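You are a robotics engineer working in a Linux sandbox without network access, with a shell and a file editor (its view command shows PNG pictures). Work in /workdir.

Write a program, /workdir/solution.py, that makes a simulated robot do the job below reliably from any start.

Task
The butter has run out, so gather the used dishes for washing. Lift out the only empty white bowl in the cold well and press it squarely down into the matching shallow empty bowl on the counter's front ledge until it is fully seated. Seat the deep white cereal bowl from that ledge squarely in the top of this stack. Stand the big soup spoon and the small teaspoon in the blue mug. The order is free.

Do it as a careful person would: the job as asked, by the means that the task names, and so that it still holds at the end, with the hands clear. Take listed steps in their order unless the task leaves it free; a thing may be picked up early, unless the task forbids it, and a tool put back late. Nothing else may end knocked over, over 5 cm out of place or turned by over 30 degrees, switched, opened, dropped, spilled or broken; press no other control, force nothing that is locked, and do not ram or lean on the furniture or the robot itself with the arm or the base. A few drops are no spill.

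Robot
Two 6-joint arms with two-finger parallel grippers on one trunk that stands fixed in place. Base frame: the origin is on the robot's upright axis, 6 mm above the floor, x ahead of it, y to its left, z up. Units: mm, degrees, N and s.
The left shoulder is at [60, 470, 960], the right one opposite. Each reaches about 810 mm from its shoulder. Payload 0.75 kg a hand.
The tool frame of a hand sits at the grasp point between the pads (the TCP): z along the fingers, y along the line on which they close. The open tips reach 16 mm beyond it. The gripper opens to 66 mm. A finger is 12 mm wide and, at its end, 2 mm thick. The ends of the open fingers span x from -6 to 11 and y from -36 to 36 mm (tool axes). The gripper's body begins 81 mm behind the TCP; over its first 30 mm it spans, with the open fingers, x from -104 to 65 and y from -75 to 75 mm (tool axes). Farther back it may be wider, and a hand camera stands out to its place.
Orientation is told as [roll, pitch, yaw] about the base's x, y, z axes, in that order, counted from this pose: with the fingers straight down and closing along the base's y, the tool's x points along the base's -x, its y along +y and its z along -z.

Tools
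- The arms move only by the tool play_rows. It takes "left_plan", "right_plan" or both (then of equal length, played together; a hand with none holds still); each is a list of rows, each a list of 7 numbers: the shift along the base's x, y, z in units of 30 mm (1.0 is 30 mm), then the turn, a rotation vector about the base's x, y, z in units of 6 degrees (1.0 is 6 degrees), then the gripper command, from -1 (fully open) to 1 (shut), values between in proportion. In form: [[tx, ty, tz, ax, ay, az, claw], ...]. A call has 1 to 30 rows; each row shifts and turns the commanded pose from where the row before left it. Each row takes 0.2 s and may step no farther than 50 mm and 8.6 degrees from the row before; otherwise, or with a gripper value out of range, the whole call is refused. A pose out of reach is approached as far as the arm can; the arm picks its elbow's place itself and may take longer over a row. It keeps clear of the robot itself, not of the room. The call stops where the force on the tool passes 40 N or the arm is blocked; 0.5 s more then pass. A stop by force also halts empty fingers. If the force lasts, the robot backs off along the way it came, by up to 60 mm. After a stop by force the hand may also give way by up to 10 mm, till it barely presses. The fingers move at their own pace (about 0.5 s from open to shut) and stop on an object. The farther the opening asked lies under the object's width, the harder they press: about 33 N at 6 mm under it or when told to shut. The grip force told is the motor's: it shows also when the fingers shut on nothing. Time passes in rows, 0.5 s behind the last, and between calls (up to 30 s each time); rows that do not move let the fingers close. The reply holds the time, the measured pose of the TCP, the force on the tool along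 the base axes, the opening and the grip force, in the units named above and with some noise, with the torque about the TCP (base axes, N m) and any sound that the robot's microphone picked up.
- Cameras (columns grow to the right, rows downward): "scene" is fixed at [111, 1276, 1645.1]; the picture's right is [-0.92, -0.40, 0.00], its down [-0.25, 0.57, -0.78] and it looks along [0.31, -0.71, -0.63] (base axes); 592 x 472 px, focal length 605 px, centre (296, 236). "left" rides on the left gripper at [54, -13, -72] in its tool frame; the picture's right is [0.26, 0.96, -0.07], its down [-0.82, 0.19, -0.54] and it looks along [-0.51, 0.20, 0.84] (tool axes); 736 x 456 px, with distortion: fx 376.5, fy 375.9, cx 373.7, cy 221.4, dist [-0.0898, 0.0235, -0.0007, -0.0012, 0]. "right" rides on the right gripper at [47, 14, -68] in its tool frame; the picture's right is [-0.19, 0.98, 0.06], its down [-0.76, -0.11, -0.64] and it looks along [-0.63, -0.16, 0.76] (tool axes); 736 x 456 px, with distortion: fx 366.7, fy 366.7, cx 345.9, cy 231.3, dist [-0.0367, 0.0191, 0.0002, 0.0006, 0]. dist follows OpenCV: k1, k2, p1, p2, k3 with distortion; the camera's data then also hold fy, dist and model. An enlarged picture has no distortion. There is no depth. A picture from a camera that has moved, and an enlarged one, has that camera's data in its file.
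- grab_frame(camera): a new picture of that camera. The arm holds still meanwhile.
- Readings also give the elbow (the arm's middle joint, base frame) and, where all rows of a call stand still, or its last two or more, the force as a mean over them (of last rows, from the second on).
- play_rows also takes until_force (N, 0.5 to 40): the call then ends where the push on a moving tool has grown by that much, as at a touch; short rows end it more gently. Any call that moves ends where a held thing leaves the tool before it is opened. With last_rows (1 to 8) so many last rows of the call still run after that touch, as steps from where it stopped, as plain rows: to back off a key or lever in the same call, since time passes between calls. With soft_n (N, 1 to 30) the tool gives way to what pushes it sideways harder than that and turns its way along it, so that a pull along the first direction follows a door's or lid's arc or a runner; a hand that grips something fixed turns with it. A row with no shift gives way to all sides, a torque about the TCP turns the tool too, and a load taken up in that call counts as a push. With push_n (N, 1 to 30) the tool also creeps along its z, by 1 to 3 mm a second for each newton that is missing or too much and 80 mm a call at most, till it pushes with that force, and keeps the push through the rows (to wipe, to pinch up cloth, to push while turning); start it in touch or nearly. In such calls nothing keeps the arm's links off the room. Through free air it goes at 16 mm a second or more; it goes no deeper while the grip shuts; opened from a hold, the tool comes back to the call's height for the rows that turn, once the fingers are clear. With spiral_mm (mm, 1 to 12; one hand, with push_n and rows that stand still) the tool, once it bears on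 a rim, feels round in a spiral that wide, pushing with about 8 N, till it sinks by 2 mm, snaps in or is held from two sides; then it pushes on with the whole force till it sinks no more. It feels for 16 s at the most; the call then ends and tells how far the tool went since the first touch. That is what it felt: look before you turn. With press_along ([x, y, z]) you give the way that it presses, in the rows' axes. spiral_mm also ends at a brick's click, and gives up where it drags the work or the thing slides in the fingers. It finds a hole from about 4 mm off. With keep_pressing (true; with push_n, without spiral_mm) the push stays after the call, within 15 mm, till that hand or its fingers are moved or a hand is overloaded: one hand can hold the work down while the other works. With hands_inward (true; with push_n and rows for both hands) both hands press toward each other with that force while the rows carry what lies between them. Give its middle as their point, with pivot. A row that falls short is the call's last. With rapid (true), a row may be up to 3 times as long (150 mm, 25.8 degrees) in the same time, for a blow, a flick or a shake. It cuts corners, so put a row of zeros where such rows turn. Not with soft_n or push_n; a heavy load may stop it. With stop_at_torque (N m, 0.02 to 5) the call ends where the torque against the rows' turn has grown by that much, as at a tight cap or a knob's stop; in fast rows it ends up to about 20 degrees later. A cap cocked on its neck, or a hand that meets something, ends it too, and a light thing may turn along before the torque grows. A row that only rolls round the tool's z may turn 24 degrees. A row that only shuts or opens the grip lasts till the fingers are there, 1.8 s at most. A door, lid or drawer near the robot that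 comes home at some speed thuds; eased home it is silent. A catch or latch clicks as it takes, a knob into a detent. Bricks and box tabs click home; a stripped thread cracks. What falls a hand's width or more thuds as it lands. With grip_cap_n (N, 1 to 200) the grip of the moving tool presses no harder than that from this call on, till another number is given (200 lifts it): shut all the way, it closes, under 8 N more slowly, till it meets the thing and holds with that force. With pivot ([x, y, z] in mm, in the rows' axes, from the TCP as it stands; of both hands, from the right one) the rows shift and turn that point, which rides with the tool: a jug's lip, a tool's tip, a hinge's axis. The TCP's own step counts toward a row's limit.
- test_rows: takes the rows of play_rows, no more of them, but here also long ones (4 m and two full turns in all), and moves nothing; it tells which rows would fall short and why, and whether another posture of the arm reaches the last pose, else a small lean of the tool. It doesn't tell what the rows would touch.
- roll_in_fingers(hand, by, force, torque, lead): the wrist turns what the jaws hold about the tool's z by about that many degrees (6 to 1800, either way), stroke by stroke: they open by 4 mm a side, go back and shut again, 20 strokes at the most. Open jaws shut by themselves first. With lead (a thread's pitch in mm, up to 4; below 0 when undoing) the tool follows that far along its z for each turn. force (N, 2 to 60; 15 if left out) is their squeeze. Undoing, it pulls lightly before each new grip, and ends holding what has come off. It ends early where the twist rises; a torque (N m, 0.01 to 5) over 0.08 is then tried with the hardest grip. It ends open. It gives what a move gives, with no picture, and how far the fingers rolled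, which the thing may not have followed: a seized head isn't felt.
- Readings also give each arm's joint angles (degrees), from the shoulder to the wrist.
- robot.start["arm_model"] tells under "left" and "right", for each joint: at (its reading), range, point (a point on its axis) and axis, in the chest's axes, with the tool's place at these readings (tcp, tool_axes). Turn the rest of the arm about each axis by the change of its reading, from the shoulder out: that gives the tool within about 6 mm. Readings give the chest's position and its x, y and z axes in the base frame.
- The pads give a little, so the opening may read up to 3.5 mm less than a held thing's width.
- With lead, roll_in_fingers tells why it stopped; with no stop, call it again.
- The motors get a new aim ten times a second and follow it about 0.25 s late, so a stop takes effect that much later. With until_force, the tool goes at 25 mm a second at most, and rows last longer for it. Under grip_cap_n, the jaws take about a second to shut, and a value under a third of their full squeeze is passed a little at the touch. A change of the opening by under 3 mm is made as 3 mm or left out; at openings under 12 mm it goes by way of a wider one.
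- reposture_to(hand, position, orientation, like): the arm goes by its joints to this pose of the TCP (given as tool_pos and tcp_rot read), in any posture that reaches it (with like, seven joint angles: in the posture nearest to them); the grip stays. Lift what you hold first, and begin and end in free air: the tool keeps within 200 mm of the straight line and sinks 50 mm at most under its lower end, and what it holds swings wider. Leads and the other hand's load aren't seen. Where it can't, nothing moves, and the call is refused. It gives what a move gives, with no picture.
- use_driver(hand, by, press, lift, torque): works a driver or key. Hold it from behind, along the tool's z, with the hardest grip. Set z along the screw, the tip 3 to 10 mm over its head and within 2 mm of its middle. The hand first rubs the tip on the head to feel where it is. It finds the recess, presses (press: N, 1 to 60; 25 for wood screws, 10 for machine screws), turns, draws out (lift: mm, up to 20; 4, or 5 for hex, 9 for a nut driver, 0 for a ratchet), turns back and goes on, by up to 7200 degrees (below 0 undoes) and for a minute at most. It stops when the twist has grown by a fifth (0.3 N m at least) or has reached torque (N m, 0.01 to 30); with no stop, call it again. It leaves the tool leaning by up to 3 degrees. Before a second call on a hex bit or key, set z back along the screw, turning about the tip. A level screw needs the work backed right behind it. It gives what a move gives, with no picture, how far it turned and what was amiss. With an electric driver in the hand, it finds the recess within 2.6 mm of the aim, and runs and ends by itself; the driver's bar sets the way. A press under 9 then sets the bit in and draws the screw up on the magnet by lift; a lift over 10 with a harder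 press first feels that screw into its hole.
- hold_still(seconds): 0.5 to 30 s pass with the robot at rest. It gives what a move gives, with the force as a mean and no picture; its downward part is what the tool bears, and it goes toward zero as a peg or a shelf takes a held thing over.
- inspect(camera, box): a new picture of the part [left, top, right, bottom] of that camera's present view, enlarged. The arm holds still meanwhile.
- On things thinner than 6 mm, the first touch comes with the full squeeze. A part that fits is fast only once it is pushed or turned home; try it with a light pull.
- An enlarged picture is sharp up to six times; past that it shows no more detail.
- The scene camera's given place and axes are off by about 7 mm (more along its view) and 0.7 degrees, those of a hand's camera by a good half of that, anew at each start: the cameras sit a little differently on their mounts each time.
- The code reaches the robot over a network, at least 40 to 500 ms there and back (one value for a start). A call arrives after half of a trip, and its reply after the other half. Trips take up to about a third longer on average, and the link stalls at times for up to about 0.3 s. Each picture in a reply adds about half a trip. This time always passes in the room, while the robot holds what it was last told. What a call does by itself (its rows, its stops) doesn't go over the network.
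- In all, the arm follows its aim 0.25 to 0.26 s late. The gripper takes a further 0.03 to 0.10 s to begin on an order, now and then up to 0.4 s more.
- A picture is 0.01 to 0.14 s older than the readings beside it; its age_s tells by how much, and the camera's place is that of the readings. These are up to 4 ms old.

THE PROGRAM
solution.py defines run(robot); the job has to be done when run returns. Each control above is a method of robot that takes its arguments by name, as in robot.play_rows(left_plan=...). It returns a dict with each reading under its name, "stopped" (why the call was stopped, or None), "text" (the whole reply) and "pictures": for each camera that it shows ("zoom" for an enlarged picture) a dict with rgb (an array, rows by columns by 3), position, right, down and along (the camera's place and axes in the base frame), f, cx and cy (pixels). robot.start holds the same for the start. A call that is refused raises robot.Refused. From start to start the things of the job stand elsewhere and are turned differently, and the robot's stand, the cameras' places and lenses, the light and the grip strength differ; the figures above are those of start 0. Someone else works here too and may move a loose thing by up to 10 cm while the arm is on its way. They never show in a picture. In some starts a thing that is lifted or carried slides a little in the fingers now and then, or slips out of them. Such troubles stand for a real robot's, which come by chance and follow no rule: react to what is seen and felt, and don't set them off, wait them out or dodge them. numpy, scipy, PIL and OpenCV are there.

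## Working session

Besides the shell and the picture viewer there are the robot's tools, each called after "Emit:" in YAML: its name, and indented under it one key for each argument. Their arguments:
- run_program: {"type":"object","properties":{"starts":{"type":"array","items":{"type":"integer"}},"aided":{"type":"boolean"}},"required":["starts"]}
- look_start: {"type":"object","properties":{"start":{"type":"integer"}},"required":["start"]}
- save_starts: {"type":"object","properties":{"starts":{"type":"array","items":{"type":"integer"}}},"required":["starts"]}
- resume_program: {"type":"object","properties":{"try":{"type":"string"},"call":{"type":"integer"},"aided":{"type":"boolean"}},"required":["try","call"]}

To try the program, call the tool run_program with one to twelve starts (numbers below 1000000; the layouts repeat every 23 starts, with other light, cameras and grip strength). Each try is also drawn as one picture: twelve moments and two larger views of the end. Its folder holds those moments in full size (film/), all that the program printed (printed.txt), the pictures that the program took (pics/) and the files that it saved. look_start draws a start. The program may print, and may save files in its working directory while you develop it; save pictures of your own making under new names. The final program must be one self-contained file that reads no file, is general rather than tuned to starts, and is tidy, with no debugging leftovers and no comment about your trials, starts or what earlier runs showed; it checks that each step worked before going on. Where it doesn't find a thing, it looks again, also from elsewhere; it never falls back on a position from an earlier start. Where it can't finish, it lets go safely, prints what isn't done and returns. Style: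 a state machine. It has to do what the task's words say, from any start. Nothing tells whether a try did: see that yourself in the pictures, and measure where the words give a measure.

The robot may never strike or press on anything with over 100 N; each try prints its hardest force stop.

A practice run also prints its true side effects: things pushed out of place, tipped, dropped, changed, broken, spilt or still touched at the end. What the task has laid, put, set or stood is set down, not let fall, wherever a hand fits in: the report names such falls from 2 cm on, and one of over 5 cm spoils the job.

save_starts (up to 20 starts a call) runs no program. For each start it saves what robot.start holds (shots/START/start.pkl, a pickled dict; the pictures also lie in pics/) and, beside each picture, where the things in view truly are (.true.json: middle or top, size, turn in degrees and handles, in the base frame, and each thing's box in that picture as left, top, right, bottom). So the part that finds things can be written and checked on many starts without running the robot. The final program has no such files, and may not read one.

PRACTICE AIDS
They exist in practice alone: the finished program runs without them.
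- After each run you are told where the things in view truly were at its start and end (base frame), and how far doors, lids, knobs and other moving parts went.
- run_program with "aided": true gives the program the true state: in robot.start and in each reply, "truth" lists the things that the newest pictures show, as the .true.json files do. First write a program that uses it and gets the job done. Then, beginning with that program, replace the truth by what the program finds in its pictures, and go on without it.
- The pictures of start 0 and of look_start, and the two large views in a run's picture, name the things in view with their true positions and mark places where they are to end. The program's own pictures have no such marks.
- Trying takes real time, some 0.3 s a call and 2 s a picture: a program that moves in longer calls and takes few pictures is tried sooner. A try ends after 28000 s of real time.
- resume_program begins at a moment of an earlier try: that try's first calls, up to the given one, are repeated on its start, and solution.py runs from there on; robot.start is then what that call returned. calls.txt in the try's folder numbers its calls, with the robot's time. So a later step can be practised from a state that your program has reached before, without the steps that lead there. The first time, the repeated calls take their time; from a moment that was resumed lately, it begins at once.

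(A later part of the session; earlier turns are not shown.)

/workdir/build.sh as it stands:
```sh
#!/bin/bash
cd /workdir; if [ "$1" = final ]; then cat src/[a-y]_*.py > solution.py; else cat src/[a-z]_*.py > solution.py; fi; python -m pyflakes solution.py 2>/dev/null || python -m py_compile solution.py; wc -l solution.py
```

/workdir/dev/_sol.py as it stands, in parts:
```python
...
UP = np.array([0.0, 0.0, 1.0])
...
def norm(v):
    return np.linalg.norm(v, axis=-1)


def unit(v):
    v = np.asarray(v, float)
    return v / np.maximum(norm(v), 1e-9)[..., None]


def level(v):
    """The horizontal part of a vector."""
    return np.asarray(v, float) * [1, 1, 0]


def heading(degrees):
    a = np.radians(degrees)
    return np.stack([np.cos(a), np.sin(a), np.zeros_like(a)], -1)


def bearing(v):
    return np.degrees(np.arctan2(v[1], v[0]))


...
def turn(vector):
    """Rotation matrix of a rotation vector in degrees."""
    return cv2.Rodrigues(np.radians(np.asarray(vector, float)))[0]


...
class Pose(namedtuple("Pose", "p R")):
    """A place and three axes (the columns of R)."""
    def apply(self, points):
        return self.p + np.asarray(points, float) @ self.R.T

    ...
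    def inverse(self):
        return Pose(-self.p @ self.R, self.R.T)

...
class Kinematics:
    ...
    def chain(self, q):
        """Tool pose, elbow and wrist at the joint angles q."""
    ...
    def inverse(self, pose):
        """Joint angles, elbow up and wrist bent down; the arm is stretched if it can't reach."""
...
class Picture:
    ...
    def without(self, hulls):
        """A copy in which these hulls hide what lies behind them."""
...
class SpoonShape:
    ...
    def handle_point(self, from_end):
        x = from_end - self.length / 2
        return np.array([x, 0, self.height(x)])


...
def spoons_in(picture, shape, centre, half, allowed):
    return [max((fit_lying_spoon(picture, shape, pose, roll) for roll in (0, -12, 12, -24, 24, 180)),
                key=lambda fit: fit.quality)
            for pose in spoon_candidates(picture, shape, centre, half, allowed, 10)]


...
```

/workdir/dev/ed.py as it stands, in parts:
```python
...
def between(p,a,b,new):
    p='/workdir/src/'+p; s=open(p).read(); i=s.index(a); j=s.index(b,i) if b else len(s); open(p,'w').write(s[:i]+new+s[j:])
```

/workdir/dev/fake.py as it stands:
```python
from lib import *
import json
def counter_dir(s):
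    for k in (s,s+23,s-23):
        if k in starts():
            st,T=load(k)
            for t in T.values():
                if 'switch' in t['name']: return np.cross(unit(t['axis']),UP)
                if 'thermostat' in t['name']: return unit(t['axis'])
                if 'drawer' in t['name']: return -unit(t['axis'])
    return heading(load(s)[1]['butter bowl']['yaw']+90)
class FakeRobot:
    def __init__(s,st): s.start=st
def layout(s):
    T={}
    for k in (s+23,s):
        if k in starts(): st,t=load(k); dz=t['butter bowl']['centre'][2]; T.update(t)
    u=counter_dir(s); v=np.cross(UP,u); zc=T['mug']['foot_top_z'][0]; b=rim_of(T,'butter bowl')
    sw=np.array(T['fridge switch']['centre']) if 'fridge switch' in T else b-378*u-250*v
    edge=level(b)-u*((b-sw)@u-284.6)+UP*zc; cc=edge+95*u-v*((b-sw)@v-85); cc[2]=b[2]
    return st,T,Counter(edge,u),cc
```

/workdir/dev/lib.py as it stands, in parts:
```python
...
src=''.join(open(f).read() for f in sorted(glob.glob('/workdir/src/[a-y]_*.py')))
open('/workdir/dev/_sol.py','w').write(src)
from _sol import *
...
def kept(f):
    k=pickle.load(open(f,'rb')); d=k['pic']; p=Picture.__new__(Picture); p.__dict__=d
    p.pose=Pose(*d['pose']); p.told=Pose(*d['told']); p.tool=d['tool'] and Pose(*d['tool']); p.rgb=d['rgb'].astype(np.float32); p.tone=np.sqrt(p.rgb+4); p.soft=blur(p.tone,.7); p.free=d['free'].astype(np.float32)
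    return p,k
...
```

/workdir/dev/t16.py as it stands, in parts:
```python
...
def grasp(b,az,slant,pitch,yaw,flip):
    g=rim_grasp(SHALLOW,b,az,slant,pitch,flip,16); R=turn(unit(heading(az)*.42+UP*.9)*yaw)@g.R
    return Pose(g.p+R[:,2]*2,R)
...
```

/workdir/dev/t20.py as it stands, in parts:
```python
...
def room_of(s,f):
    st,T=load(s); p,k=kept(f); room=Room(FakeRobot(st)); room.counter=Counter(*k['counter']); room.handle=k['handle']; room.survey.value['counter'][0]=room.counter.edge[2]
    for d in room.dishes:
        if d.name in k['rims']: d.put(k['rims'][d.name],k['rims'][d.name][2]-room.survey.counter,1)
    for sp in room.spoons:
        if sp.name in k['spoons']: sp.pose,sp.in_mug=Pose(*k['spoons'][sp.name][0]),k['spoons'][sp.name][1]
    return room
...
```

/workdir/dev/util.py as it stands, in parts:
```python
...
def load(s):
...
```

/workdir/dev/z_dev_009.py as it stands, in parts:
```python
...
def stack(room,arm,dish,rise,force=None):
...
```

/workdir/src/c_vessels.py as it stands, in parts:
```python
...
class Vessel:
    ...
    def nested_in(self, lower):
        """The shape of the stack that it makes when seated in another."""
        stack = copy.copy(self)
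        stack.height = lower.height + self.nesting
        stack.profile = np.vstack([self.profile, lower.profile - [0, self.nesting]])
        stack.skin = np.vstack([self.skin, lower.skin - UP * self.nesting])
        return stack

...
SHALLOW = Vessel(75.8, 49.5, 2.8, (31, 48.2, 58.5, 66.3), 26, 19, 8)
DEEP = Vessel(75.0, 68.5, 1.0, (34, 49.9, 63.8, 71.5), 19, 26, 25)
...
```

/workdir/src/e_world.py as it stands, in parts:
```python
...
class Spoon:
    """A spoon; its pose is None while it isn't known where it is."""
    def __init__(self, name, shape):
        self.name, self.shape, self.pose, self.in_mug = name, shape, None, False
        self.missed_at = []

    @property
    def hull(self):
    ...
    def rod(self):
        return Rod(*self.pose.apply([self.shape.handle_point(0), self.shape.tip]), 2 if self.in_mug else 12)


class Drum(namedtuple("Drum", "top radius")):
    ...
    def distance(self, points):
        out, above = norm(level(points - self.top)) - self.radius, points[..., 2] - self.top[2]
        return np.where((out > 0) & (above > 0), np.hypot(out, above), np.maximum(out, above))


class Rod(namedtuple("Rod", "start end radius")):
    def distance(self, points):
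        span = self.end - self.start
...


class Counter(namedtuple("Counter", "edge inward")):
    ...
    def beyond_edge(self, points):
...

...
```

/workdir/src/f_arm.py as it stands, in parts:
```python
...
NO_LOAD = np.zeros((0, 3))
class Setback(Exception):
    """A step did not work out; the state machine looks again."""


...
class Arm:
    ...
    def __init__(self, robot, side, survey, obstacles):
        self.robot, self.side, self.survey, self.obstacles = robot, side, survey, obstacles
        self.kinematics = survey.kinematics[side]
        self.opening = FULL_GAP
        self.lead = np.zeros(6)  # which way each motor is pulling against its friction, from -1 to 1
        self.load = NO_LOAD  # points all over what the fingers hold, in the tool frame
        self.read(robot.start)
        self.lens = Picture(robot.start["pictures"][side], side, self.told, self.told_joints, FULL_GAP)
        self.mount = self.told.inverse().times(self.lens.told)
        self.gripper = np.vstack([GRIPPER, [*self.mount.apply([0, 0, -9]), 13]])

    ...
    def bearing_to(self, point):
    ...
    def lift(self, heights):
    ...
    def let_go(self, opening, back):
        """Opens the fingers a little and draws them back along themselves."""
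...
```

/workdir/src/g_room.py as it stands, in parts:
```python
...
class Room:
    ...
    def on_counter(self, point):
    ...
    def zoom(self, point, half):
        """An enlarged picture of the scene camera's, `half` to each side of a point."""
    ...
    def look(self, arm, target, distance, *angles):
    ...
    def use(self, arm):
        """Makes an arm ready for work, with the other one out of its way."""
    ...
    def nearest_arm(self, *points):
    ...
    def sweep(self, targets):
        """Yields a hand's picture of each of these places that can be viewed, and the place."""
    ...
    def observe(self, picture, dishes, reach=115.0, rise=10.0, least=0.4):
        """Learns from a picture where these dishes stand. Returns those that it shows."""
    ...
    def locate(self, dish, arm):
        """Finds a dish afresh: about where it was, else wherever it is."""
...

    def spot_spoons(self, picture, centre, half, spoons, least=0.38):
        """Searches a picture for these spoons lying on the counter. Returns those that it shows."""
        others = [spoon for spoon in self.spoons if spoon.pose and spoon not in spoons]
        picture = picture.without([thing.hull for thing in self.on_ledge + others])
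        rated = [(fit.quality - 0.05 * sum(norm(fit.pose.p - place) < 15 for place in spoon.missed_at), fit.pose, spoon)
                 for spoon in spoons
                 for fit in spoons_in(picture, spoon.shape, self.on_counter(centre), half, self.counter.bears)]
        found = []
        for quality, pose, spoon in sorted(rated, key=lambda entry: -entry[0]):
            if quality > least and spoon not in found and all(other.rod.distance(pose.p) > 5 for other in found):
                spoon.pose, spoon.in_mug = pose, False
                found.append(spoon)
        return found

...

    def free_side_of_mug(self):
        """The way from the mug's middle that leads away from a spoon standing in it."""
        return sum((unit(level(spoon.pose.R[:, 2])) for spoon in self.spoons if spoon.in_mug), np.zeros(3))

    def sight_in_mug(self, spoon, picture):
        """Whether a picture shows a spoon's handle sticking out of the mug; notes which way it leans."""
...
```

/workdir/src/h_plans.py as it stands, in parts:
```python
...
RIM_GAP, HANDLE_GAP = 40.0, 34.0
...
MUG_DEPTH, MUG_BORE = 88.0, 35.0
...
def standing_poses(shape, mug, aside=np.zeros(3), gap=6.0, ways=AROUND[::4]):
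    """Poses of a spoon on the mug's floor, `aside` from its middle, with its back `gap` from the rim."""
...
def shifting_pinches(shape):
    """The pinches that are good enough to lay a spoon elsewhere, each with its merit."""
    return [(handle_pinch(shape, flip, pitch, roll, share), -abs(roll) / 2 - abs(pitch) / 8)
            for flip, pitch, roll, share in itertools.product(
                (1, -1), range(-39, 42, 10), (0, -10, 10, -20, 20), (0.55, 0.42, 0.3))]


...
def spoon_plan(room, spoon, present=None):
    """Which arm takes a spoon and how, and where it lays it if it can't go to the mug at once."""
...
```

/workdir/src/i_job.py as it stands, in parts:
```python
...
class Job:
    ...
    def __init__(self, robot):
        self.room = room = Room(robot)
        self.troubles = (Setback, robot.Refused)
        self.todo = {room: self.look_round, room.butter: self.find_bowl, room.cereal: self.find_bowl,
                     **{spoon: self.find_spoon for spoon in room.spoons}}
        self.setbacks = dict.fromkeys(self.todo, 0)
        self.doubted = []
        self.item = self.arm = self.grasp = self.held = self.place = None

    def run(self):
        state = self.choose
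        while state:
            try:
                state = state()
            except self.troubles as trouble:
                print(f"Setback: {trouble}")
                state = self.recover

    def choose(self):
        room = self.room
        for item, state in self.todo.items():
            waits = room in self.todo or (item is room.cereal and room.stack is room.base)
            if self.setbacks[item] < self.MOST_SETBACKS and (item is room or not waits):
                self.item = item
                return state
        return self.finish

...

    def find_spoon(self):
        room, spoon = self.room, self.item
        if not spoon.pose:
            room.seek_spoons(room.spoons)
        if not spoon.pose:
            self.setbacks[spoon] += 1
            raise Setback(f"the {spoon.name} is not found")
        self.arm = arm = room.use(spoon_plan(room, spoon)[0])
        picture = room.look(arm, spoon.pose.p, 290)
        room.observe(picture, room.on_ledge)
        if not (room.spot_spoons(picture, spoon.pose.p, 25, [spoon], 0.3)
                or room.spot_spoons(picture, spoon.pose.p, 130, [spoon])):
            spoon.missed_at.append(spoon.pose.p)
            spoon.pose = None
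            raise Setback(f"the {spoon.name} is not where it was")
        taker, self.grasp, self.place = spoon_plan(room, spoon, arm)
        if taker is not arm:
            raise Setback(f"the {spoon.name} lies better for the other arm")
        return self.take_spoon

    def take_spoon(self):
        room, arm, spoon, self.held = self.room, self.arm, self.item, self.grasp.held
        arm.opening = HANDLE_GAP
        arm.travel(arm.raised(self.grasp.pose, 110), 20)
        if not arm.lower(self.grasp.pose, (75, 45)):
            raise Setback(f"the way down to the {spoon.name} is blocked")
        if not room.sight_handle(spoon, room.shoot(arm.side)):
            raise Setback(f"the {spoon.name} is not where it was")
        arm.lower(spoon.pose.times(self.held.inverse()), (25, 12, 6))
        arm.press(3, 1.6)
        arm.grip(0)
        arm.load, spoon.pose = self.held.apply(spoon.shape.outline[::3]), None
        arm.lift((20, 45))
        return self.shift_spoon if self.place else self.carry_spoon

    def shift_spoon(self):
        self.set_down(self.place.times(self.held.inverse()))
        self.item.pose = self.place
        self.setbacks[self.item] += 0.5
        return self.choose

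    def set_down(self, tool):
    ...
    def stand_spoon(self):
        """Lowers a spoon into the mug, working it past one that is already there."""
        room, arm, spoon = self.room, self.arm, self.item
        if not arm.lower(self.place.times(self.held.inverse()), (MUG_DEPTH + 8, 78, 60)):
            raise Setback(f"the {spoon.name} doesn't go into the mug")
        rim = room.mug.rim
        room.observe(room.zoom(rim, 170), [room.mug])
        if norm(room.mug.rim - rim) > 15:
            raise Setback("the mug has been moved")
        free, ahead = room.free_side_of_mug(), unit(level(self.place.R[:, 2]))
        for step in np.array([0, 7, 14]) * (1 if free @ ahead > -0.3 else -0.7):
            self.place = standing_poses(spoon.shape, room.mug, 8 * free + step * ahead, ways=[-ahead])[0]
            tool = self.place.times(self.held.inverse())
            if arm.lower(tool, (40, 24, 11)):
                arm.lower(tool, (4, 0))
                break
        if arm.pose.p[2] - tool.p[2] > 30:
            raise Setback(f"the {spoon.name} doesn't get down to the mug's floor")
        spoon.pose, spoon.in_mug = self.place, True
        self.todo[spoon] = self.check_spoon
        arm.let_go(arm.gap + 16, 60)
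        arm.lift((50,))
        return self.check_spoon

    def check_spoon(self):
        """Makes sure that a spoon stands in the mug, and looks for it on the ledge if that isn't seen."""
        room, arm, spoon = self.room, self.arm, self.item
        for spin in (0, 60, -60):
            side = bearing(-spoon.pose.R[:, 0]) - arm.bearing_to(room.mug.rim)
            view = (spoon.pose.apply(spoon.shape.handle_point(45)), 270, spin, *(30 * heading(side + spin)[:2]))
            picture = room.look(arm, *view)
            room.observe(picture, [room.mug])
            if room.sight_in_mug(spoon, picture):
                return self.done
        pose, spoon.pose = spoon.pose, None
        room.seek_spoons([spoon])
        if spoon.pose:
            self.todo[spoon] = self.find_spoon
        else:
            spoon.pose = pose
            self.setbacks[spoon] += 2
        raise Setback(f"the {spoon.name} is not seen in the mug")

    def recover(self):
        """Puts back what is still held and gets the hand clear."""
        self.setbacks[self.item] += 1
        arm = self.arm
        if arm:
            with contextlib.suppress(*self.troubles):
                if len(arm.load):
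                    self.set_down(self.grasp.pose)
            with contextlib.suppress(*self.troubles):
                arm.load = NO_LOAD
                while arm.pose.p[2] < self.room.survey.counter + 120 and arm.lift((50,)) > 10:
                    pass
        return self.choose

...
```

```bash
cat /tmp/bash_jobs.1000/0bb027f8f477/std{out,err}
```

```text
1947 solution.py
s true [0.3  0.3  0.31 0.32 0.39 0.39 0.41 0.45 0.46 0.52 0.6  0.61 0.63 0.66 0.66 0.67 0.67 0.68 0.69 0.69 0.7  0.7 ] 25
s cross [0.25 0.25 0.25 0.26 0.26 0.26 0.27 0.27 0.28 0.28 0.28 0.29 0.3  0.33]
s false [0.25 0.25 0.25 0.26 0.26 0.27 0.27 0.3  0.31 0.32 0.34 0.34 0.35 0.36] 98
lr true [0.   0.   0.   0.   0.22 0.3  0.39 0.47 0.5  0.5  0.51 0.52 0.54 0.55 0.56 0.57 0.59 0.59 0.59 0.61 0.61 0.61] 57
lr cross [0.29 0.3  0.3  0.3  0.31 0.32 0.32 0.32 0.33 0.35 0.36 0.36 0.37 0.38]
lr false [0.34 0.35 0.35 0.35 0.35 0.36 0.36 0.36 0.36 0.36 0.37 0.38 0.39 0.39] 312
('012_start22/k120_r', 'teaspoon') [0.   0.   0.1  0.39]
('012_start22/k120_r', 'soup spoon') [1.   0.22 0.   0.35]
('012_start22/k122_r', 'soup spoon') [1.   0.   0.   0.13]
('012_start22/k124_r', 'teaspoon') [0.27 0.   0.28 0.34]
('012_start22/k124_r', 'soup spoon') [1.   0.   0.   0.26]
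('012_start22/k134_r', 'soup spoon') [0.   0.   0.38 0.16]
('012_start4/k180__s', 'soup spoon') [1.   0.3  0.   0.13]
('012_start4/k188__l', 'teaspoon') [0.   0.   0.36 0.27]
('012_start9/k175__l', 'teaspoon') [0.   0.   0.18 0.35]
('012_start9/k177__l', 'teaspoon') [0.   0.   0.   0.36]
('012_start9/k202__r', 'teaspoon') [0.   0.   0.   0.36]
('012_start9/k207__l', 'teaspoon') [0.   0.   0.   0.35]
('012_start9/k214__s', 'teaspoon') [0.   0.   0.14 0.35]
('012_start9/k218__l', 'teaspoon') [0.   0.   0.18 0.36]
('012_start9/k222__l', 'teaspoon') [0.   0.   0.   0.34]
('012_start9/k232__l', 'teaspoon') [0.   0.   0.   0.34]
('012_start9/k239__s', 'teaspoon') [0.   0.   0.11 0.34]
('012_start9/k257__l', 'teaspoon') [0.   0.   0.   0.38]
('012_start9/k264__s', 'teaspoon') [0.   0.   0.15 0.36]
('012_start9/k268__l', 'teaspoon') [0.   0.   0.14 0.36]
('012_start9/k282__l', 'teaspoon') [0.   0.   0.   0.39]
('012_start9/k297__l', 'teaspoon') [0.   0.   0.   0.37]
('012_start9/k307__l', 'teaspoon') [0.   0.   0.   0.35]
('013_start9/k097__s', 'teaspoon') [0.91 0.77 0.18 0.34]
('014_start10/k129_r', 'teaspoon') [0.   0.   0.   0.36]
('014_start11/k143_r', 'soup spoon') [1.   0.   0.   0.25]
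('014_start11/k195_l', 'soup spoon') [1.  0.  0.  0.1]
('014_start12/k095_s', 'soup spoon') [0.84 0.3  0.   0.17]
('014_start8/k141__l', 'teaspoon') [0.88 0.54 0.37 0.08]

real	12m14.118s
user	23m49.649s
sys	0m3.407s
```

```bash
cd /workdir && cat > /tmp/e.py <<'EOF'
import sys; sys.path.insert(0,'/workdir/dev'); from ed import *
sub('f_arm.py','''    """A step did not work out; the state machine looks again."""
''','''    """A step did not work out. If a thing has gone missing, `place` is where it was last."""

    def __init__(self, why, place=None):
        super().__init__(why)
        self.place = place
''')
sub('f_arm.py','''                self.load = NO_LOAD
                raise Setback(f"the {self.side} hand has lost its hold")''','''                lost, self.load = self.pose.apply(self.load), NO_LOAD
                raise Setback(f"the {self.side} hand has lost its hold", lost[lost[:, 2].argmin()])''')
sub('e_world.py','''        self.missed_at = []
''','''        self.missed_at = []
        self.hunches = []  # ratings and poses of what looked a little like it in the last search
''')
between('g_room.py','    def spot_spoons','    def free_side_of_mug','''    def spot_spoons(self, picture, centre, half, spoons, least=0.42):
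        """Searches a picture for these spoons lying on the counter. Returns those that it shows."""
        others = [spoon for spoon in self.spoons if spoon.pose and spoon not in spoons]
        picture = picture.without([thing.hull for thing in self.on_ledge + others])
        rated = [(fit.quality - 0.05 * sum(norm(fit.pose.p - place) < 15 for place in spoon.missed_at), fit.pose, spoon)
                 for spoon in spoons
                 for fit in spoons_in(picture, spoon.shape, self.on_counter(centre), half, self.counter.bears)]
        found = []
        for quality, pose, spoon in sorted(rated, key=lambda entry: -entry[0]):
            if quality > 0.24 and spoon not in found and all(other.rod.distance(pose.p) > 5 for other in found):
                spoon.hunches.append((quality, pose))
                if quality > least:
                    spoon.pose, spoon.in_mug = pose, False
                    found.append(spoon)
        return found

    def seek_spoons(self, wanted, near=None):
        """Searches for a spoon round a place and then all along the ledge; notes the other one on the way."""
        counter = self.counter
        middle = self.on_counter(self.mug.rim - counter.inward * counter.beyond_edge(self.mug.rim))
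        away = counter.along * np.sign((self.mug.rim - self.stack.rim) @ counter.along)
        axes = np.array([away, -counter.inward * counter.LEDGE_DEPTH])
        first = [] if near is None else self.on_counter(near) + [(0, 0), (-90, 0.15), (90, -0.15)] @ axes
        zooms = ((self.zoom(place, 190), place) for place in middle + [(-20, 0.6), (220, 0.5)] @ axes)
        places = middle + [(280, 0.7), (60, 0.75), (-150, 0.75), (190, 0.3), (0, 0.2), (420, 0.4), (200, -0.2),
                           (-320, 0.7), (-250, 0.2), (-520, 0.5)] @ axes
        wanted.hunches = []
        for picture, place in itertools.chain(self.sweep(first), zooms, self.sweep(places)):
            self.observe(picture, self.on_ledge)
            if wanted in self.spot_spoons(picture, place, 180, [spoon for spoon in self.spoons if not spoon.pose]):
                return True
        return False

    def locate_spoon(self, spoon, arm):
        """Finds a spoon afresh from close by, first with its length across the picture."""
        place = spoon.pose.p
        across = (bearing(spoon.pose.R[:, 0]) - arm.bearing_to(place)) % 180 - 90
        for view in ((280, 0.7 * across), (310, 0, 25)):
            picture = self.look(arm, place, *view)
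            self.observe(picture, self.on_ledge)
            if self.spot_spoons(picture, place, 25, [spoon], 0.35) or self.spot_spoons(picture, place, 130, [spoon]):
                return
        spoon.missed_at.append(place)
        spoon.pose = None
        raise Setback(f"the {spoon.name} is not where it was", place)

''')
between('i_job.py','    def find_spoon','    def take_spoon','''    def find_spoon(self):
        room, spoon, near = self.room, self.item, self.missing_at
        if near is not None and norm(level(near - room.mug.rim)) < MUG_BORE:
            self.place = standing_poses(spoon.shape, room.mug, ways=[unit(level(self.arm.pose.p - near))])[0]
            return self.count_in_mug
        if not spoon.pose and not room.seek_spoons(spoon, near):
            if not spoon.hunches:
                raise Setback(f"the {spoon.name} is not found")
            spoon.pose = max(spoon.hunches, key=lambda hunch: hunch[0])[1]
        arm = room.nearest_arm(spoon.pose.p)
        with contextlib.suppress(Setback):
            arm = spoon_plan(room, spoon)[0]
        self.arm = room.use(arm)
        room.locate_spoon(spoon, arm)
        taker, self.grasp, self.place = spoon_plan(room, spoon, arm)
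        if taker is not arm:
            raise Setback(f"the {spoon.name} lies better for the other arm")
        return self.take_spoon

''')
between('i_job.py','        spoon.pose, spoon.in_mug = self.place, True','    def recover','''        arm.let_go(arm.gap + 16, 60)
        arm.lift((50,))
        return self.count_in_mug

    def count_in_mug(self):
        self.item.pose, self.item.in_mug = self.place, True
        self.todo[self.item] = self.check_spoon
        return self.check_spoon

    def check_spoon(self):
        """Makes sure that a spoon stands in the mug: it is seen there, or else nowhere on the ledge."""
        room, arm, spoon = self.room, self.room.use(self.arm), self.item
        for spin in (0, 60, -60):
            side = bearing(-spoon.pose.R[:, 0]) - arm.bearing_to(room.mug.rim)
            view = (spoon.pose.apply(spoon.shape.handle_point(25)), 270, spin, *(30 * heading(side + spin)[:2]))
            picture = room.look(arm, *view)
            room.observe(picture, [room.mug])
            if room.sight_in_mug(spoon, picture):
                return self.done
        room.locate(room.mug, arm)
        lying = Spoon(spoon.name, spoon.shape)
        if room.seek_spoons(lying, room.mug.rim):
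            spoon.pose, spoon.in_mug, self.todo[spoon] = lying.pose, False, self.find_spoon
            raise Setback(f"the {spoon.name} has missed the mug")
        print(f"The {spoon.name} is not clearly seen in the mug, but lies nowhere else.")
        return self.done

''')
sub('g_room.py','''            if wanted in self.spot_spoons(picture, place, 180, [spoon for spoon in self.spoons if not spoon.pose]):
''','''            missing = [spoon for spoon in self.spoons if not spoon.pose and spoon is not wanted]
            if wanted in self.spot_spoons(picture, place, 180, [wanted, *missing]):
''')
sub('i_job.py','self.held = self.place = None','self.held = self.place = self.missing_at = None')
sub('i_job.py','''                state = self.recover
''','''                state, self.missing_at = self.recover, getattr(trouble, "place", None)
''')
sub('i_job.py','''                self.item = item
                return state''','''                self.item, self.missing_at = item, self.missing_at if item is self.item else None
                return state''')
sub('i_job.py','''        self.item.pose = self.place
''','''        self.item.pose, self.missing_at = self.place, None
''')
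sub('h_plans.py','(0, -10, 10, -20, 20), (0.55, 0.42, 0.3))]','(0, -10, 10, -20, 20, -32, 32), (0.55, 0.42, 0.3, 0.12))]')
sub('h_plans.py','-abs(roll) / 2 - abs(pitch) / 8)','-abs(roll) / 2 - abs(pitch) / 8 - 20 * abs(share - 0.45))')
EOF
python /tmp/e.py && ./build.sh; cat dev/t20.py | head -40
```

```text
1971 solution.py
from fake import *
def room_of(s,f):
    st,T=load(s); p,k=kept(f); room=Room(FakeRobot(st)); room.counter=Counter(*k['counter']); room.handle=k['handle']; room.survey.value['counter'][0]=room.counter.edge[2]
    for d in room.dishes:
        if d.name in k['rims']: d.put(k['rims'][d.name],k['rims'][d.name][2]-room.survey.counter,1)
    for sp in room.spoons:
        if sp.name in k['spoons']: sp.pose,sp.in_mug=Pose(*k['spoons'][sp.name][0]),k['spoons'][sp.name][1]
    return room
if __name__=='__main__':
    room=room_of(19,'../runs/010_start19/k064_check_spoon_l.pkl'); a=room.arms['left']; sp=room.spoons[1]
    pinch=handle_pinch(sp.shape,1,28); O=room.obstacles('left')
    for P in standing_poses(sp.shape,room.mug):
        t=P.times(pinch); way=[t.shifted(UP*b) for b in (0,55,110)]
        print(round(a.slack(*way)),{n:round(a.clearance(way,{n:o},20,[room.mug.name]).min()) for n,o in O.items() if a.clearance(way,{n:o},20,[room.mug.name]).min()<30})
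    print([m for _,m in standing_pinches(a,sp.shape,room.mug)])
```

```bash
cd /workdir && cat > /tmp/e.py <<'EOF'
import sys; sys.path.insert(0,'/workdir/dev'); from ed import *
sub('i_job.py','''                    self.set_down(self.grasp.pose)
''','''                    self.missing_at = self.grasp.pose.p
                    self.set_down(self.grasp.pose)
''')
EOF
python /tmp/e.py && ./build.sh; cd dev; cat > t37.py <<'EOF'
from t20 import *
import sys,time
from multiprocessing import Pool
def one(a):
    s,f,seed=a
    room=room_of(s,f); p,k=kept(f); T=k['T']
    room.cereal.shape=DEEP.nested_in(SHALLOW.nested_in(SHALLOW)); room.stack=room.cereal
    room.calibrated=[room.nearest_arm(room.stack.rim)]
    rng=np.random.default_rng(seed); st,T0=load(s)
    for sp in room.spoons:
        t=T.get(sp.name) or T0.get(sp.name)
        sp.pose=t and Pose(room.on_counter(t['centre']),turn(UP*t['yaw'])); sp.in_mug=False
    sp=room.spoons[seed%2]
    if not sp.pose: return
    P0=sp.pose
    for _ in range(3000):
        P=Pose(P0.p+heading(rng.uniform(0,360))*rng.uniform(0,100),turn(UP*rng.uniform(-20,20))@P0.R); o=P.apply(sp.shape.outline)
        d1=norm(level(o-room.stack.rim)).min()-52; d2=norm(level(o-room.mug.rim)).min()-40; dep=-room.counter.beyond_edge(o)
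        if 0<min(d1,d2)<25 and dep.max()<300: break
    else: return
    sp.pose=P; t=time.time()
    try:
        arm,g,spot=spoon_plan(room,sp); r=f'{arm.side} clear {g.clearance:.0f} share {g.held.inverse().apply([0,0,16])[0]/sp.shape.length+.5:.2f} fingers {g.held.R[2]} relay {spot is not None}'
    except Setback as e: r='FAIL'
    return f'{s} {sp.name[:3]} d {d1:.0f} {d2:.0f} {r} {time.time()-t:.0f}s'
A=[]
for d in sorted(glob.glob('../runs/01[2-4]_*')):
    s=int(d.split('start')[1]); f=sorted(glob.glob(d+'/k*take_spoon_?.pkl'))[0]
    A+=[(s,f,s*10+i) for i in range(4)]
with Pool(2) as P:
    for r in P.map(one,A):
        if r: print(r)
EOF
time OMP_NUM_THREADS=1 python t37.py
```

```text
1972 solution.py
19 sou d 72 20 left clear 24 share 0.47 fingers [ 0.02  0.   -1.  ] relay True 1s
19 sou d 49 22 left clear 15 share 0.34 fingers [ 0.02  0.   -1.  ] relay False 0s
22 tea d 253 18 right clear 13 share 0.61 fingers [ 0.02  0.53 -0.85] relay True 1s
22 sou d 6 114 right clear 31 share 0.51 fingers [-0.63  0.   -0.78] relay True 1s
22 tea d 302 21 right clear 34 share 0.52 fingers [-0.33  0.   -0.95] relay True 1s
22 sou d 22 81 right clear 31 share 0.51 fingers [-0.63  0.   -0.78] relay True 1s
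4 tea d 241 23 right clear 54 share 0.48 fingers [ 0.36  0.   -0.93] relay True 1s
4 sou d 11 51 left clear 29 share 0.60 fingers [ 0.19 -0.17 -0.97] relay True 1s
4 tea d 240 21 right clear 40 share 0.48 fingers [ 0.52  0.   -0.86] relay True 1s
4 sou d 76 25 left clear 30 share 0.07 fingers [-0.16 -0.52 -0.84] relay True 1s
9 sou d 150 22 left clear 17 share 0.31 fingers [ 0.02  0.   -1.  ] relay False 0s
9 sou d 132 3 left clear 35 share 0.37 fingers [-0.33  0.   -0.95] relay True 1s
0 sou d 22 22 left clear 18 share 0.31 fingers [ 0.56  0.   -0.83] relay False 0s
0 sou d 14 53 left clear 18 share 0.31 fingers [ 0.56  0.   -0.83] relay False 0s
2 tea d 239 23 right clear 18 share 0.61 fingers [ 0.02  0.   -1.  ] relay True 1s
2 sou d 153 23 right clear 52 share 0.31 fingers [ 0.47  0.   -0.88] relay False 0s
2 tea d 279 22 right clear 14 share 0.32 fingers [ 0.02  0.   -1.  ] relay False 0s
2 sou d 218 20 right clear 52 share 0.31 fingers [ 0.47  0.   -0.88] relay False 0s
3 tea d 140 25 left clear 17 share 0.35 fingers [ 0.02  0.   -1.  ] relay False 0s
3 tea d 10 115 left clear 32 share 0.49 fingers [-0.16  0.   -0.99] relay True 1s
9 sou d 149 22 left clear 16 share 0.31 fingers [ 0.02  0.   -1.  ] relay False 0s
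9 sou d 131 3 left clear 35 share 0.37 fingers [-0.33  0.   -0.95] relay True 1s
10 tea d 91 14 right clear 14 share 0.35 fingers [ 0.02  0.   -1.  ] relay False 0s
10 tea d 17 13 right clear 28 share 0.58 fingers [ 0.02  0.53 -0.85] relay True 1s
11 tea d 175 1 left clear 15 share 0.32 fingers [ 0.02  0.   -1.  ] relay False 0s
11 sou d 213 9 left clear 33 share 0.47 fingers [ 0.36 -0.32 -0.88] relay True 1s
11 tea d 94 21 left clear 24 share 0.53 fingers [-0.63  0.   -0.78] relay True 1s
11 sou d 218 16 left clear 33 share 0.47 fingers [ 0.36 -0.32 -0.88] relay True 1s
12 sou d 167 9 left clear 24 share 0.34 fingers [ 0.02  0.   -1.  ] relay False 0s
12 sou d 177 22 left clear 34 share 0.34 fingers [ 0.02  0.   -1.  ] relay False 0s
14 sou d 44 14 left clear 21 share 0.14 fingers [ 0.02  0.   -1.  ] relay True 1s
14 sou d 103 14 left clear 7 share 0.53 fingers [-0.63  0.   -0.78] relay True 1s
7 sou d 44 18 right clear 32 share 0.47 fingers [ 0.02 -0.17 -0.98] relay True 1s
7 sou d 95 11 right clear 31 share 0.53 fingers [-0.48 -0.15 -0.86] relay True 1s
real	0m15.297s
user	0m29.072s
sys	0m0.671s
```

```bash
cd /workdir && cat > /tmp/e.py <<'EOF'
import sys; sys.path.insert(0,'/workdir/dev'); from ed import *
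sub('h_plans.py','(0.55, 0.42, 0.3, 0.12))]','''(0.55, 0.42, 0.3, 0.12))
            if HANDLE_GAP / 2 * np.sin(np.radians(abs(roll))) < shape.handle_point(share * shape.length)[2] - 1]''')
EOF
python /tmp/e.py && ./build.sh
```

```text
1973 solution.py
```

Emit:
run_program:
  starts: [10,1,15,17,18,21]
  aided: true

```text
start 10: the program ran to its end; ended at 427 s after 199 calls; force stops 2, the hardest at 40 N; side effects: none; picture: runs/015_start10/film.png
truly, at the start (base frame, mm): butter bowl middle [611.0, -325.0, 789.0], turned -96.0 degrees; spare bowl top [402.0, -354.0, 904.0], turned -99.0 degrees; cereal bowl middle [423.0, -171.0, 932.0], turned -127.0 degrees; butter bowl top [611.0, -325.0, 770.0], turned -96.0 degrees; soup spoon middle [416.0, -847.0, 907.0], turned 90.0 degrees; mug top [332.0, -558.0, 905.0], turned -150.0 degrees; teaspoon middle [312.0, -413.0, 905.0], turned -80.0 degrees; mug middle [317.0, -567.0, 945.0], turned -150.0 degrees; spare bowl middle [402.0, -354.0, 923.0], turned -99.0 degrees; side plate middle [374.0, 311.0, 939.0], turned -41.0 degrees; side plate middle [374.0, 311.0, 932.0], turned -46.0 degrees; side plate middle [374.0, 311.0, 926.0], turned -34.0 degrees; side plate middle [374.0, 311.0, 920.0], turned -34.0 degrees; side plate middle [374.0, 311.0, 914.0], turned -40.0 degrees; side plate middle [374.0, 311.0, 908.0], turned -54.0 degrees; foil lid middle [559.0, -514.0, 825.0], its own corners [[530.0, -517.0, 827.0], [566.0, -543.0, 834.0], [587.0, -511.0, 823.0], [551.0, -487.0, 817.0]], 100% lying open
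truly, at the end (base frame, mm): butter bowl middle [401.0, -352.0, 933.0], turned -44.0 degrees; spare bowl top [401.0, -352.0, 904.0], turned -96.0 degrees; cereal bowl middle [401.0, -352.0, 949.0], turned -116.0 degrees; butter bowl top [401.0, -352.0, 914.0], turned -44.0 degrees; soup spoon middle [352.0, -537.0, 980.0], turned -134.0 degrees; mug top [332.0, -558.0, 905.0], turned -150.0 degrees; teaspoon middle [312.0, -413.0, 905.0], turned -80.0 degrees; mug middle [317.0, -567.0, 945.0], turned -150.0 degrees; side plate middle [374.0, 311.0, 939.0], turned -41.0 degrees; spare bowl middle [401.0, -352.0, 923.0], turned -96.0 degrees; side plate middle [374.0, 311.0, 932.0], turned -46.0 degrees; side plate middle [374.0, 311.0, 926.0], turned -34.0 degrees; side plate middle [374.0, 311.0, 920.0], turned -34.0 degrees; side plate middle [374.0, 311.0, 914.0], turned -40.0 degrees; side plate middle [374.0, 311.0, 908.0], turned -54.0 degrees; fridge thermostat middle [216.0, -641.0, 788.0], turned to -25.0 degrees (shut -75.0, open 75.0)
truly, parts that move: fridge switch turns from -10 (shut) to 10 (open) degrees: 10 at the start, 10 to 10 on the way, 10 at the end; fridge thermostat turns from -75 (shut) to 75 (open) degrees: -25 at the start, -25 to -25 on the way, -25 at the end; kitchen scale tare button slides from 0 (shut) to 2 (open) mm: -0 at the start, -0 to -0 on the way, -0 at the end
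Setback: the teaspoon is not where it was
Setback: the teaspoon is not where it was
Setback: the teaspoon is not where it was
Setback: the teaspoon is not where it was
Setback: the teaspoon is not where it was
Setback: the teaspoon is not where it was
Not done: teaspoon

start 1: the program ran to its end; ended at 386 s after 235 calls; force stops 0; side effects: none; picture: runs/015_start1/film.png
truly, at the start (base frame, mm): butter bowl middle [605.0, -306.0, 783.0], turned -96.0 degrees; spare bowl top [375.0, -329.0, 899.0], turned -101.0 degrees; cereal bowl middle [416.0, -141.0, 927.0], turned -106.0 degrees; butter bowl top [605.0, -306.0, 765.0], turned -96.0 degrees; soup spoon middle [343.0, -773.0, 902.0], turned -156.0 degrees; teaspoon middle [287.0, -593.0, 900.0], turned -133.0 degrees; side plate middle [429.0, 376.0, 933.0], turned -100.0 degrees; side plate middle [429.0, 376.0, 927.0], turned -105.0 degrees; side plate middle [429.0, 376.0, 921.0], turned -93.0 degrees; side plate middle [429.0, 376.0, 915.0], turned -93.0 degrees; spare bowl middle [375.0, -329.0, 917.0], turned -101.0 degrees; side plate middle [429.0, 377.0, 909.0], turned -99.0 degrees; side plate middle [429.0, 376.0, 903.0], turned -113.0 degrees; mug middle [402.0, -599.0, 940.0], turned 66.0 degrees; fridge switch middle [217.0, -528.0, 785.0], turned to 10.0 degrees (shut -10.0, open 10.0); plate cupboard drawer middle [516.0, 419.0, 772.0], slid to 0.0 (shut 0.0, open 475.0)
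truly, at the end (base frame, mm): butter bowl middle [372.0, -327.0, 926.0], turned -40.0 degrees; spare bowl top [371.0, -327.0, 899.0], turned -100.0 degrees; cereal bowl middle [372.0, -327.0, 942.0], turned -116.0 degrees; butter bowl top [372.0, -327.0, 907.0], turned -40.0 degrees; soup spoon middle [400.0, -644.0, 976.0], turned 99.0 degrees; teaspoon middle [379.0, -636.0, 966.0], turned 41.0 degrees; side plate middle [429.0, 376.0, 933.0], turned -100.0 degrees; mug middle [402.0, -599.0, 940.0], turned 66.0 degrees; side plate middle [429.0, 376.0, 927.0], turned -105.0 degrees; side plate middle [429.0, 376.0, 921.0], turned -93.0 degrees; spare bowl middle [371.0, -327.0, 917.0], turned -100.0 degrees; side plate middle [429.0, 376.0, 915.0], turned -93.0 degrees; side plate middle [429.0, 377.0, 909.0], turned -99.0 degrees; side plate middle [429.0, 376.0, 903.0], turned -113.0 degrees; fridge thermostat middle [202.0, -612.0, 783.0], turned to -25.0 degrees (shut -75.0, open 75.0); foil lid middle [550.0, -497.0, 819.0], its own corners [[521.0, -499.0, 821.0], [557.0, -526.0, 828.0], [578.0, -495.0, 818.0], [543.0, -470.0, 812.0]], 100% lying open
truly, parts that move: fridge switch turns from -10 (shut) to 10 (open) degrees: 10 at the start, 10 to 10 on the way, 10 at the end; plate cupboard drawer slides from 0 (shut) to 475 (open) mm: 0 at the start, 0 to 0 on the way, 0 at the end; cold well thermostat turns from -75 (shut) to 75 (open) degrees: -25 at the start, -25 to -25 on the way, -25 at the end; cooling switch turns from -10 (shut) to 10 (open) degrees: 10 at the start, 10 to 10 on the way, 10 at the end; fridge thermostat turns from -75 (shut) to 75 (open) degrees: -25 at the start, -25 to -25 on the way, -25 at the end; kitchen scale tare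 button slides from 0 (shut) to 2 (open) mm: -0 at the start, -0 to -0 on the way, -0 at the end
Setback: the right hand has lost its hold
Setback: the butter bowl is not seen where it was
Setback: the right hand has lost its hold
Setback: the butter bowl is not seen where it was
All done.

start 15: the program ran to its end; ended at 408 s after 195 calls; force stops 1, the hardest at 40 N; side effects: none; picture: runs/015_start15/film.png
truly, at the start (base frame, mm): butter bowl middle [641.0, 255.0, 799.0], turned -82.0 degrees; spare bowl top [461.0, 204.0, 914.0], turned 109.0 degrees; cereal bowl middle [458.0, 387.0, 942.0], turned 112.0 degrees; butter bowl top [641.0, 255.0, 780.0], turned -82.0 degrees; soup spoon middle [396.0, -105.0, 918.0], turned 102.0 degrees; mug top [525.0, -58.0, 915.0], turned -170.0 degrees; teaspoon middle [494.0, -207.0, 915.0], turned -62.0 degrees; spare bowl middle [461.0, 204.0, 933.0], turned 109.0 degrees; mug middle [507.0, -61.0, 956.0], turned -170.0 degrees; fridge switch middle [268.0, -14.0, 801.0], turned to 10.0 degrees (shut -10.0, open 10.0); fridge thermostat middle [264.0, -99.0, 798.0], turned to -25.0 degrees (shut -75.0, open 75.0); foil lid middle [611.0, 130.0, 834.0], its own corners [[589.0, 148.0, 827.0], [597.0, 103.0, 824.0], [632.0, 111.0, 840.0], [623.0, 154.0, 843.0]], 100% lying open; foil lid middle [594.0, 57.0, 836.0], its own corners [[566.0, 51.0, 838.0], [605.0, 29.0, 845.0], [623.0, 62.0, 834.0], [585.0, 83.0, 828.0]], 100% lying open; foil lid middle [613.0, 100.0, 840.0], its own corners [[588.0, 98.0, 825.0], [604.0, 82.0, 864.0], [637.0, 102.0, 855.0], [620.0, 116.0, 818.0]], 64% lying open; cream cheese portion middle [614.0, 131.0, 826.0], turned -78.0 degrees; foil lid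 middle [624.0, 61.0, 837.0], its own corners [[614.0, 45.0, 859.0], [636.0, 84.0, 853.0], [634.0, 76.0, 814.0], [612.0, 39.0, 822.0]], 21% lying open
truly, at the end (base frame, mm): butter bowl middle [454.0, 207.0, 942.0], turned -32.0 degrees; spare bowl top [454.0, 207.0, 914.0], turned 108.0 degrees; cereal bowl middle [454.0, 207.0, 957.0], turned 180.0 degrees; butter bowl top [454.0, 207.0, 923.0], turned -32.0 degrees; soup spoon middle [548.0, -57.0, 987.0], turned -170.0 degrees; mug top [526.0, -58.0, 915.0], turned -168.0 degrees; teaspoon middle [540.0, -47.0, 976.0], turned -91.0 degrees; spare bowl middle [454.0, 207.0, 933.0], turned 108.0 degrees; glass cupboard drawer middle [503.0, -616.0, 788.0], slid to 0.0 (shut 0.0, open 475.0)
truly, parts that move: fridge switch turns from -10 (shut) to 10 (open) degrees: 10 at the start, 10 to 10 on the way, 10 at the end; fridge thermostat turns from -75 (shut) to 75 (open) degrees: -25 at the start, -25 to -25 on the way, -25 at the end; glass cupboard drawer slides from 0 (shut) to 475 (open) mm: 0 at the start, 0 to 0 on the way, 0 at the end; kitchen scale tare button slides from 0 (shut) to 2 (open) mm: -0 at the start, -0 to -0 on the way, -0 at the end; cold well thermostat turns from -75 (shut) to 75 (open) degrees: -25 at the start, -25 to -25 on the way, -25 at the end
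All done.

start 17: the program ran to its end; ended at 407 s after 213 calls; force stops 0; side effects: none; picture: runs/015_start17/film.png
truly, at the start (base frame, mm): butter bowl middle [663.0, 396.0, 794.0], turned -96.0 degrees; spare bowl top [416.0, 372.0, 909.0], turned -9.0 degrees; cereal bowl middle [477.0, 547.0, 937.0], turned 137.0 degrees; butter bowl top [663.0, 396.0, 775.0], turned -96.0 degrees; soup spoon middle [335.0, -31.0, 912.0], turned 78.0 degrees; mug top [477.0, 128.0, 910.0], turned -5.0 degrees; teaspoon middle [335.0, 184.0, 910.0], turned -75.0 degrees; spare bowl middle [416.0, 372.0, 928.0], turned -9.0 degrees; kitchen scale tare button middle [557.0, -423.0, 922.0], slid to -0.0 (shut 0.0, open 2.0); mug middle [495.0, 126.0, 950.0], turned -5.0 degrees; mug middle [567.0, -686.0, 950.0], turned -113.0 degrees; glass cupboard drawer middle [455.0, -461.0, 783.0], slid to 0.0 (shut 0.0, open 475.0); kitchen scale middle [606.0, -333.0, 912.0], turned -61.0 degrees; cold well thermostat middle [282.0, 594.0, 793.0], turned to -25.0 degrees (shut -75.0, open 75.0)
truly, at the end (base frame, mm): butter bowl middle [409.0, 377.0, 936.0], turned -70.0 degrees; spare bowl top [409.0, 377.0, 909.0], turned -10.0 degrees; cereal bowl middle [410.0, 377.0, 952.0], turned 43.0 degrees; butter bowl top [409.0, 377.0, 917.0], turned -70.0 degrees; soup spoon middle [499.0, 141.0, 983.0], turned -154.0 degrees; mug top [477.0, 128.0, 910.0], turned -5.0 degrees; teaspoon middle [502.0, 126.0, 976.0], turned -179.0 degrees; spare bowl middle [409.0, 377.0, 928.0], turned -10.0 degrees; kitchen scale tare button middle [557.0, -423.0, 922.0], slid to -0.0 (shut 0.0, open 2.0); mug middle [567.0, -686.0, 950.0], turned -113.0 degrees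; glass cupboard drawer middle [455.0, -461.0, 783.0], slid to 0.0 (shut 0.0, open 475.0); kitchen scale middle [606.0, -333.0, 912.0], turned -61.0 degrees; mug middle [495.0, 126.0, 950.0], turned -5.0 degrees
truly, parts that move: kitchen scale tare button slides from 0 (shut) to 2 (open) mm: -0 at the start, -0 to -0 on the way, -0 at the end; glass cupboard drawer slides from 0 (shut) to 475 (open) mm: 0 at the start, 0 to 0 on the way, 0 at the end; cold well thermostat turns from -75 (shut) to 75 (open) degrees: -25 at the start, -25 to -25 on the way, -25 at the end; fridge thermostat turns from -75 (shut) to 75 (open) degrees: -25 at the start, -25 to -25 on the way, -25 at the end; fridge switch turns from -10 (shut) to 10 (open) degrees: 10 at the start, 10 to 10 on the way, 10 at the end
All done.

start 18: the program ran to its end; ended at 283 s after 163 calls; force stops 1, the hardest at 40 N; side effects: none; picture: runs/015_start18/film.png
truly, at the start (base frame, mm): butter bowl middle [636.0, -279.0, 798.0], turned -102.0 degrees; spare bowl top [400.0, -309.0, 913.0], turned -91.0 degrees; cereal bowl middle [446.0, -124.0, 941.0], turned 74.0 degrees; butter bowl top [636.0, -279.0, 779.0], turned -102.0 degrees; soup spoon middle [278.0, -509.0, 916.0], turned 107.0 degrees; teaspoon middle [400.0, -704.0, 914.0], turned -57.0 degrees; side plate middle [472.0, 412.0, 948.0], turned -102.0 degrees; side plate middle [472.0, 413.0, 942.0], turned -107.0 degrees; side plate middle [472.0, 413.0, 935.0], turned -95.0 degrees; side plate middle [472.0, 413.0, 929.0], turned -94.0 degrees; spare bowl middle [400.0, -309.0, 932.0], turned -91.0 degrees; mug middle [435.0, -492.0, 954.0], turned 156.0 degrees; side plate middle [472.0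, 413.0, 923.0], turned -101.0 degrees; side plate middle [472.0, 413.0, 917.0], turned -114.0 degrees; foil lid middle [569.0, -465.0, 834.0], its own corners [[540.0, -466.0, 836.0], [575.0, -494.0, 844.0], [597.0, -464.0, 833.0], [563.0, -438.0, 826.0]], 100% lying open; foil lid middle [593.0, -426.0, 839.0], its own corners [[569.0, -424.0, 823.0], [582.0, -442.0, 863.0], [618.0, -427.0, 854.0], [603.0, -410.0, 816.0]], 64% lying open
truly, at the end (base frame, mm): butter bowl middle [399.0, -307.0, 940.0], turned -48.0 degrees; spare bowl top [399.0, -307.0, 913.0], turned -88.0 degrees; cereal bowl middle [399.0, -307.0, 956.0], turned 51.0 degrees; butter bowl top [399.0, -307.0, 922.0], turned -48.0 degrees; soup spoon middle [474.0, -509.0, 987.0], turned 156.0 degrees; teaspoon middle [471.0, -517.0, 980.0], turned 143.0 degrees; mug middle [435.0, -492.0, 954.0], turned 156.0 degrees; side plate middle [472.0, 412.0, 948.0], turned -102.0 degrees; side plate middle [472.0, 413.0, 942.0], turned -107.0 degrees; side plate middle [472.0, 413.0, 935.0], turned -95.0 degrees; side plate middle [472.0, 413.0, 929.0], turned -94.0 degrees; side plate middle [472.0, 413.0, 923.0], turned -101.0 degrees; spare bowl middle [399.0, -307.0, 932.0], turned -88.0 degrees; side plate middle [472.0, 413.0, 917.0], turned -114.0 degrees; foil lid middle [569.0, -465.0, 834.0], its own corners [[540.0, -466.0, 836.0], [575.0, -495.0, 843.0], [597.0, -464.0, 833.0], [563.0, -438.0, 827.0]], 100% lying open; foil lid middle [593.0, -425.0, 838.0], its own corners [[569.0, -423.0, 823.0], [582.0, -442.0, 862.0], [618.0, -427.0, 853.0], [603.0, -410.0, 816.0]], 65% lying open
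truly, parts that move: kitchen scale tare button slides from 0 (shut) to 2 (open) mm: -0 at the start, -0 to -0 on the way, -0 at the end; fridge thermostat turns from -75 (shut) to 75 (open) degrees: -25 at the start, -25 to -25 on the way, -25 at the end
All done.

start 21: the program ran to its end; ended at 401 s after 201 calls; force stops 6, the hardest at 40 N; side effects: none; picture: runs/015_start21/film.png
truly, at the start (base frame, mm): butter bowl middle [619.0, 634.0, 787.0], turned -83.0 degrees; spare bowl top [440.0, 592.0, 902.0], turned -178.0 degrees; cereal bowl middle [363.0, 778.0, 930.0], turned -104.0 degrees; butter bowl top [619.0, 634.0, 768.0], turned -83.0 degrees; soup spoon middle [354.0, 454.0, 906.0], turned -170.0 degrees; teaspoon middle [527.0, 214.0, 903.0], turned 86.0 degrees; mug middle [443.0, 373.0, 944.0], turned -65.0 degrees; fridge switch middle [260.0, 347.0, 789.0], turned to 10.0 degrees (shut -10.0, open 10.0); fridge thermostat middle [262.0, 262.0, 786.0], turned to -25.0 degrees (shut -75.0, open 75.0); tumbler middle [613.0, -610.0, 941.0], turned -84.0 degrees; spare bowl middle [440.0, 592.0, 921.0], turned -178.0 degrees; mug middle [685.0, -441.0, 944.0], turned -104.0 degrees
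truly, at the end (base frame, mm): butter bowl middle [431.0, 594.0, 930.0], turned -16.0 degrees; spare bowl top [431.0, 594.0, 902.0], turned -176.0 degrees; cereal bowl middle [431.0, 595.0, 945.0], turned -9.0 degrees; butter bowl top [431.0, 594.0, 911.0], turned -16.0 degrees; soup spoon middle [462.0, 377.0, 980.0], turned 145.0 degrees; mug top [435.0, 389.0, 903.0], turned -65.0 degrees; teaspoon middle [446.0, 366.0, 970.0], turned 114.0 degrees; mug middle [443.0, 373.0, 944.0], turned -65.0 degrees; spare bowl middle [431.0, 594.0, 921.0], turned -176.0 degrees; tumbler middle [613.0, -610.0, 941.0], turned -84.0 degrees; foil lid middle [580.0, 442.0, 824.0], its own corners [[552.0, 435.0, 826.0], [593.0, 415.0, 833.0], [608.0, 450.0, 822.0], [569.0, 467.0, 816.0]], 100% lying open; cream cheese portion middle [580.0, 440.0, 816.0], turned -24.0 degrees; foil lid middle [595.0, 486.0, 828.0], its own corners [[571.0, 483.0, 813.0], [588.0, 468.0, 852.0], [620.0, 490.0, 843.0], [602.0, 504.0, 806.0]], 64% lying open; mug middle [685.0, -441.0, 944.0], turned -104.0 degrees; foil lid middle [591.0, 516.0, 822.0], its own corners [[568.0, 533.0, 815.0], [579.0, 489.0, 812.0], [613.0, 499.0, 828.0], [602.0, 541.0, 831.0]], 100% lying open
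truly, parts that move: fridge switch turns from -10 (shut) to 10 (open) degrees: 10 at the start, 10 to 10 on the way, 10 at the end; fridge thermostat turns from -75 (shut) to 75 (open) degrees: -25 at the start, -25 to -25 on the way, -25 at the end; cold well thermostat turns from -75 (shut) to 75 (open) degrees: -25 at the start, -25 to -25 on the way, -25 at the end
All done.
```

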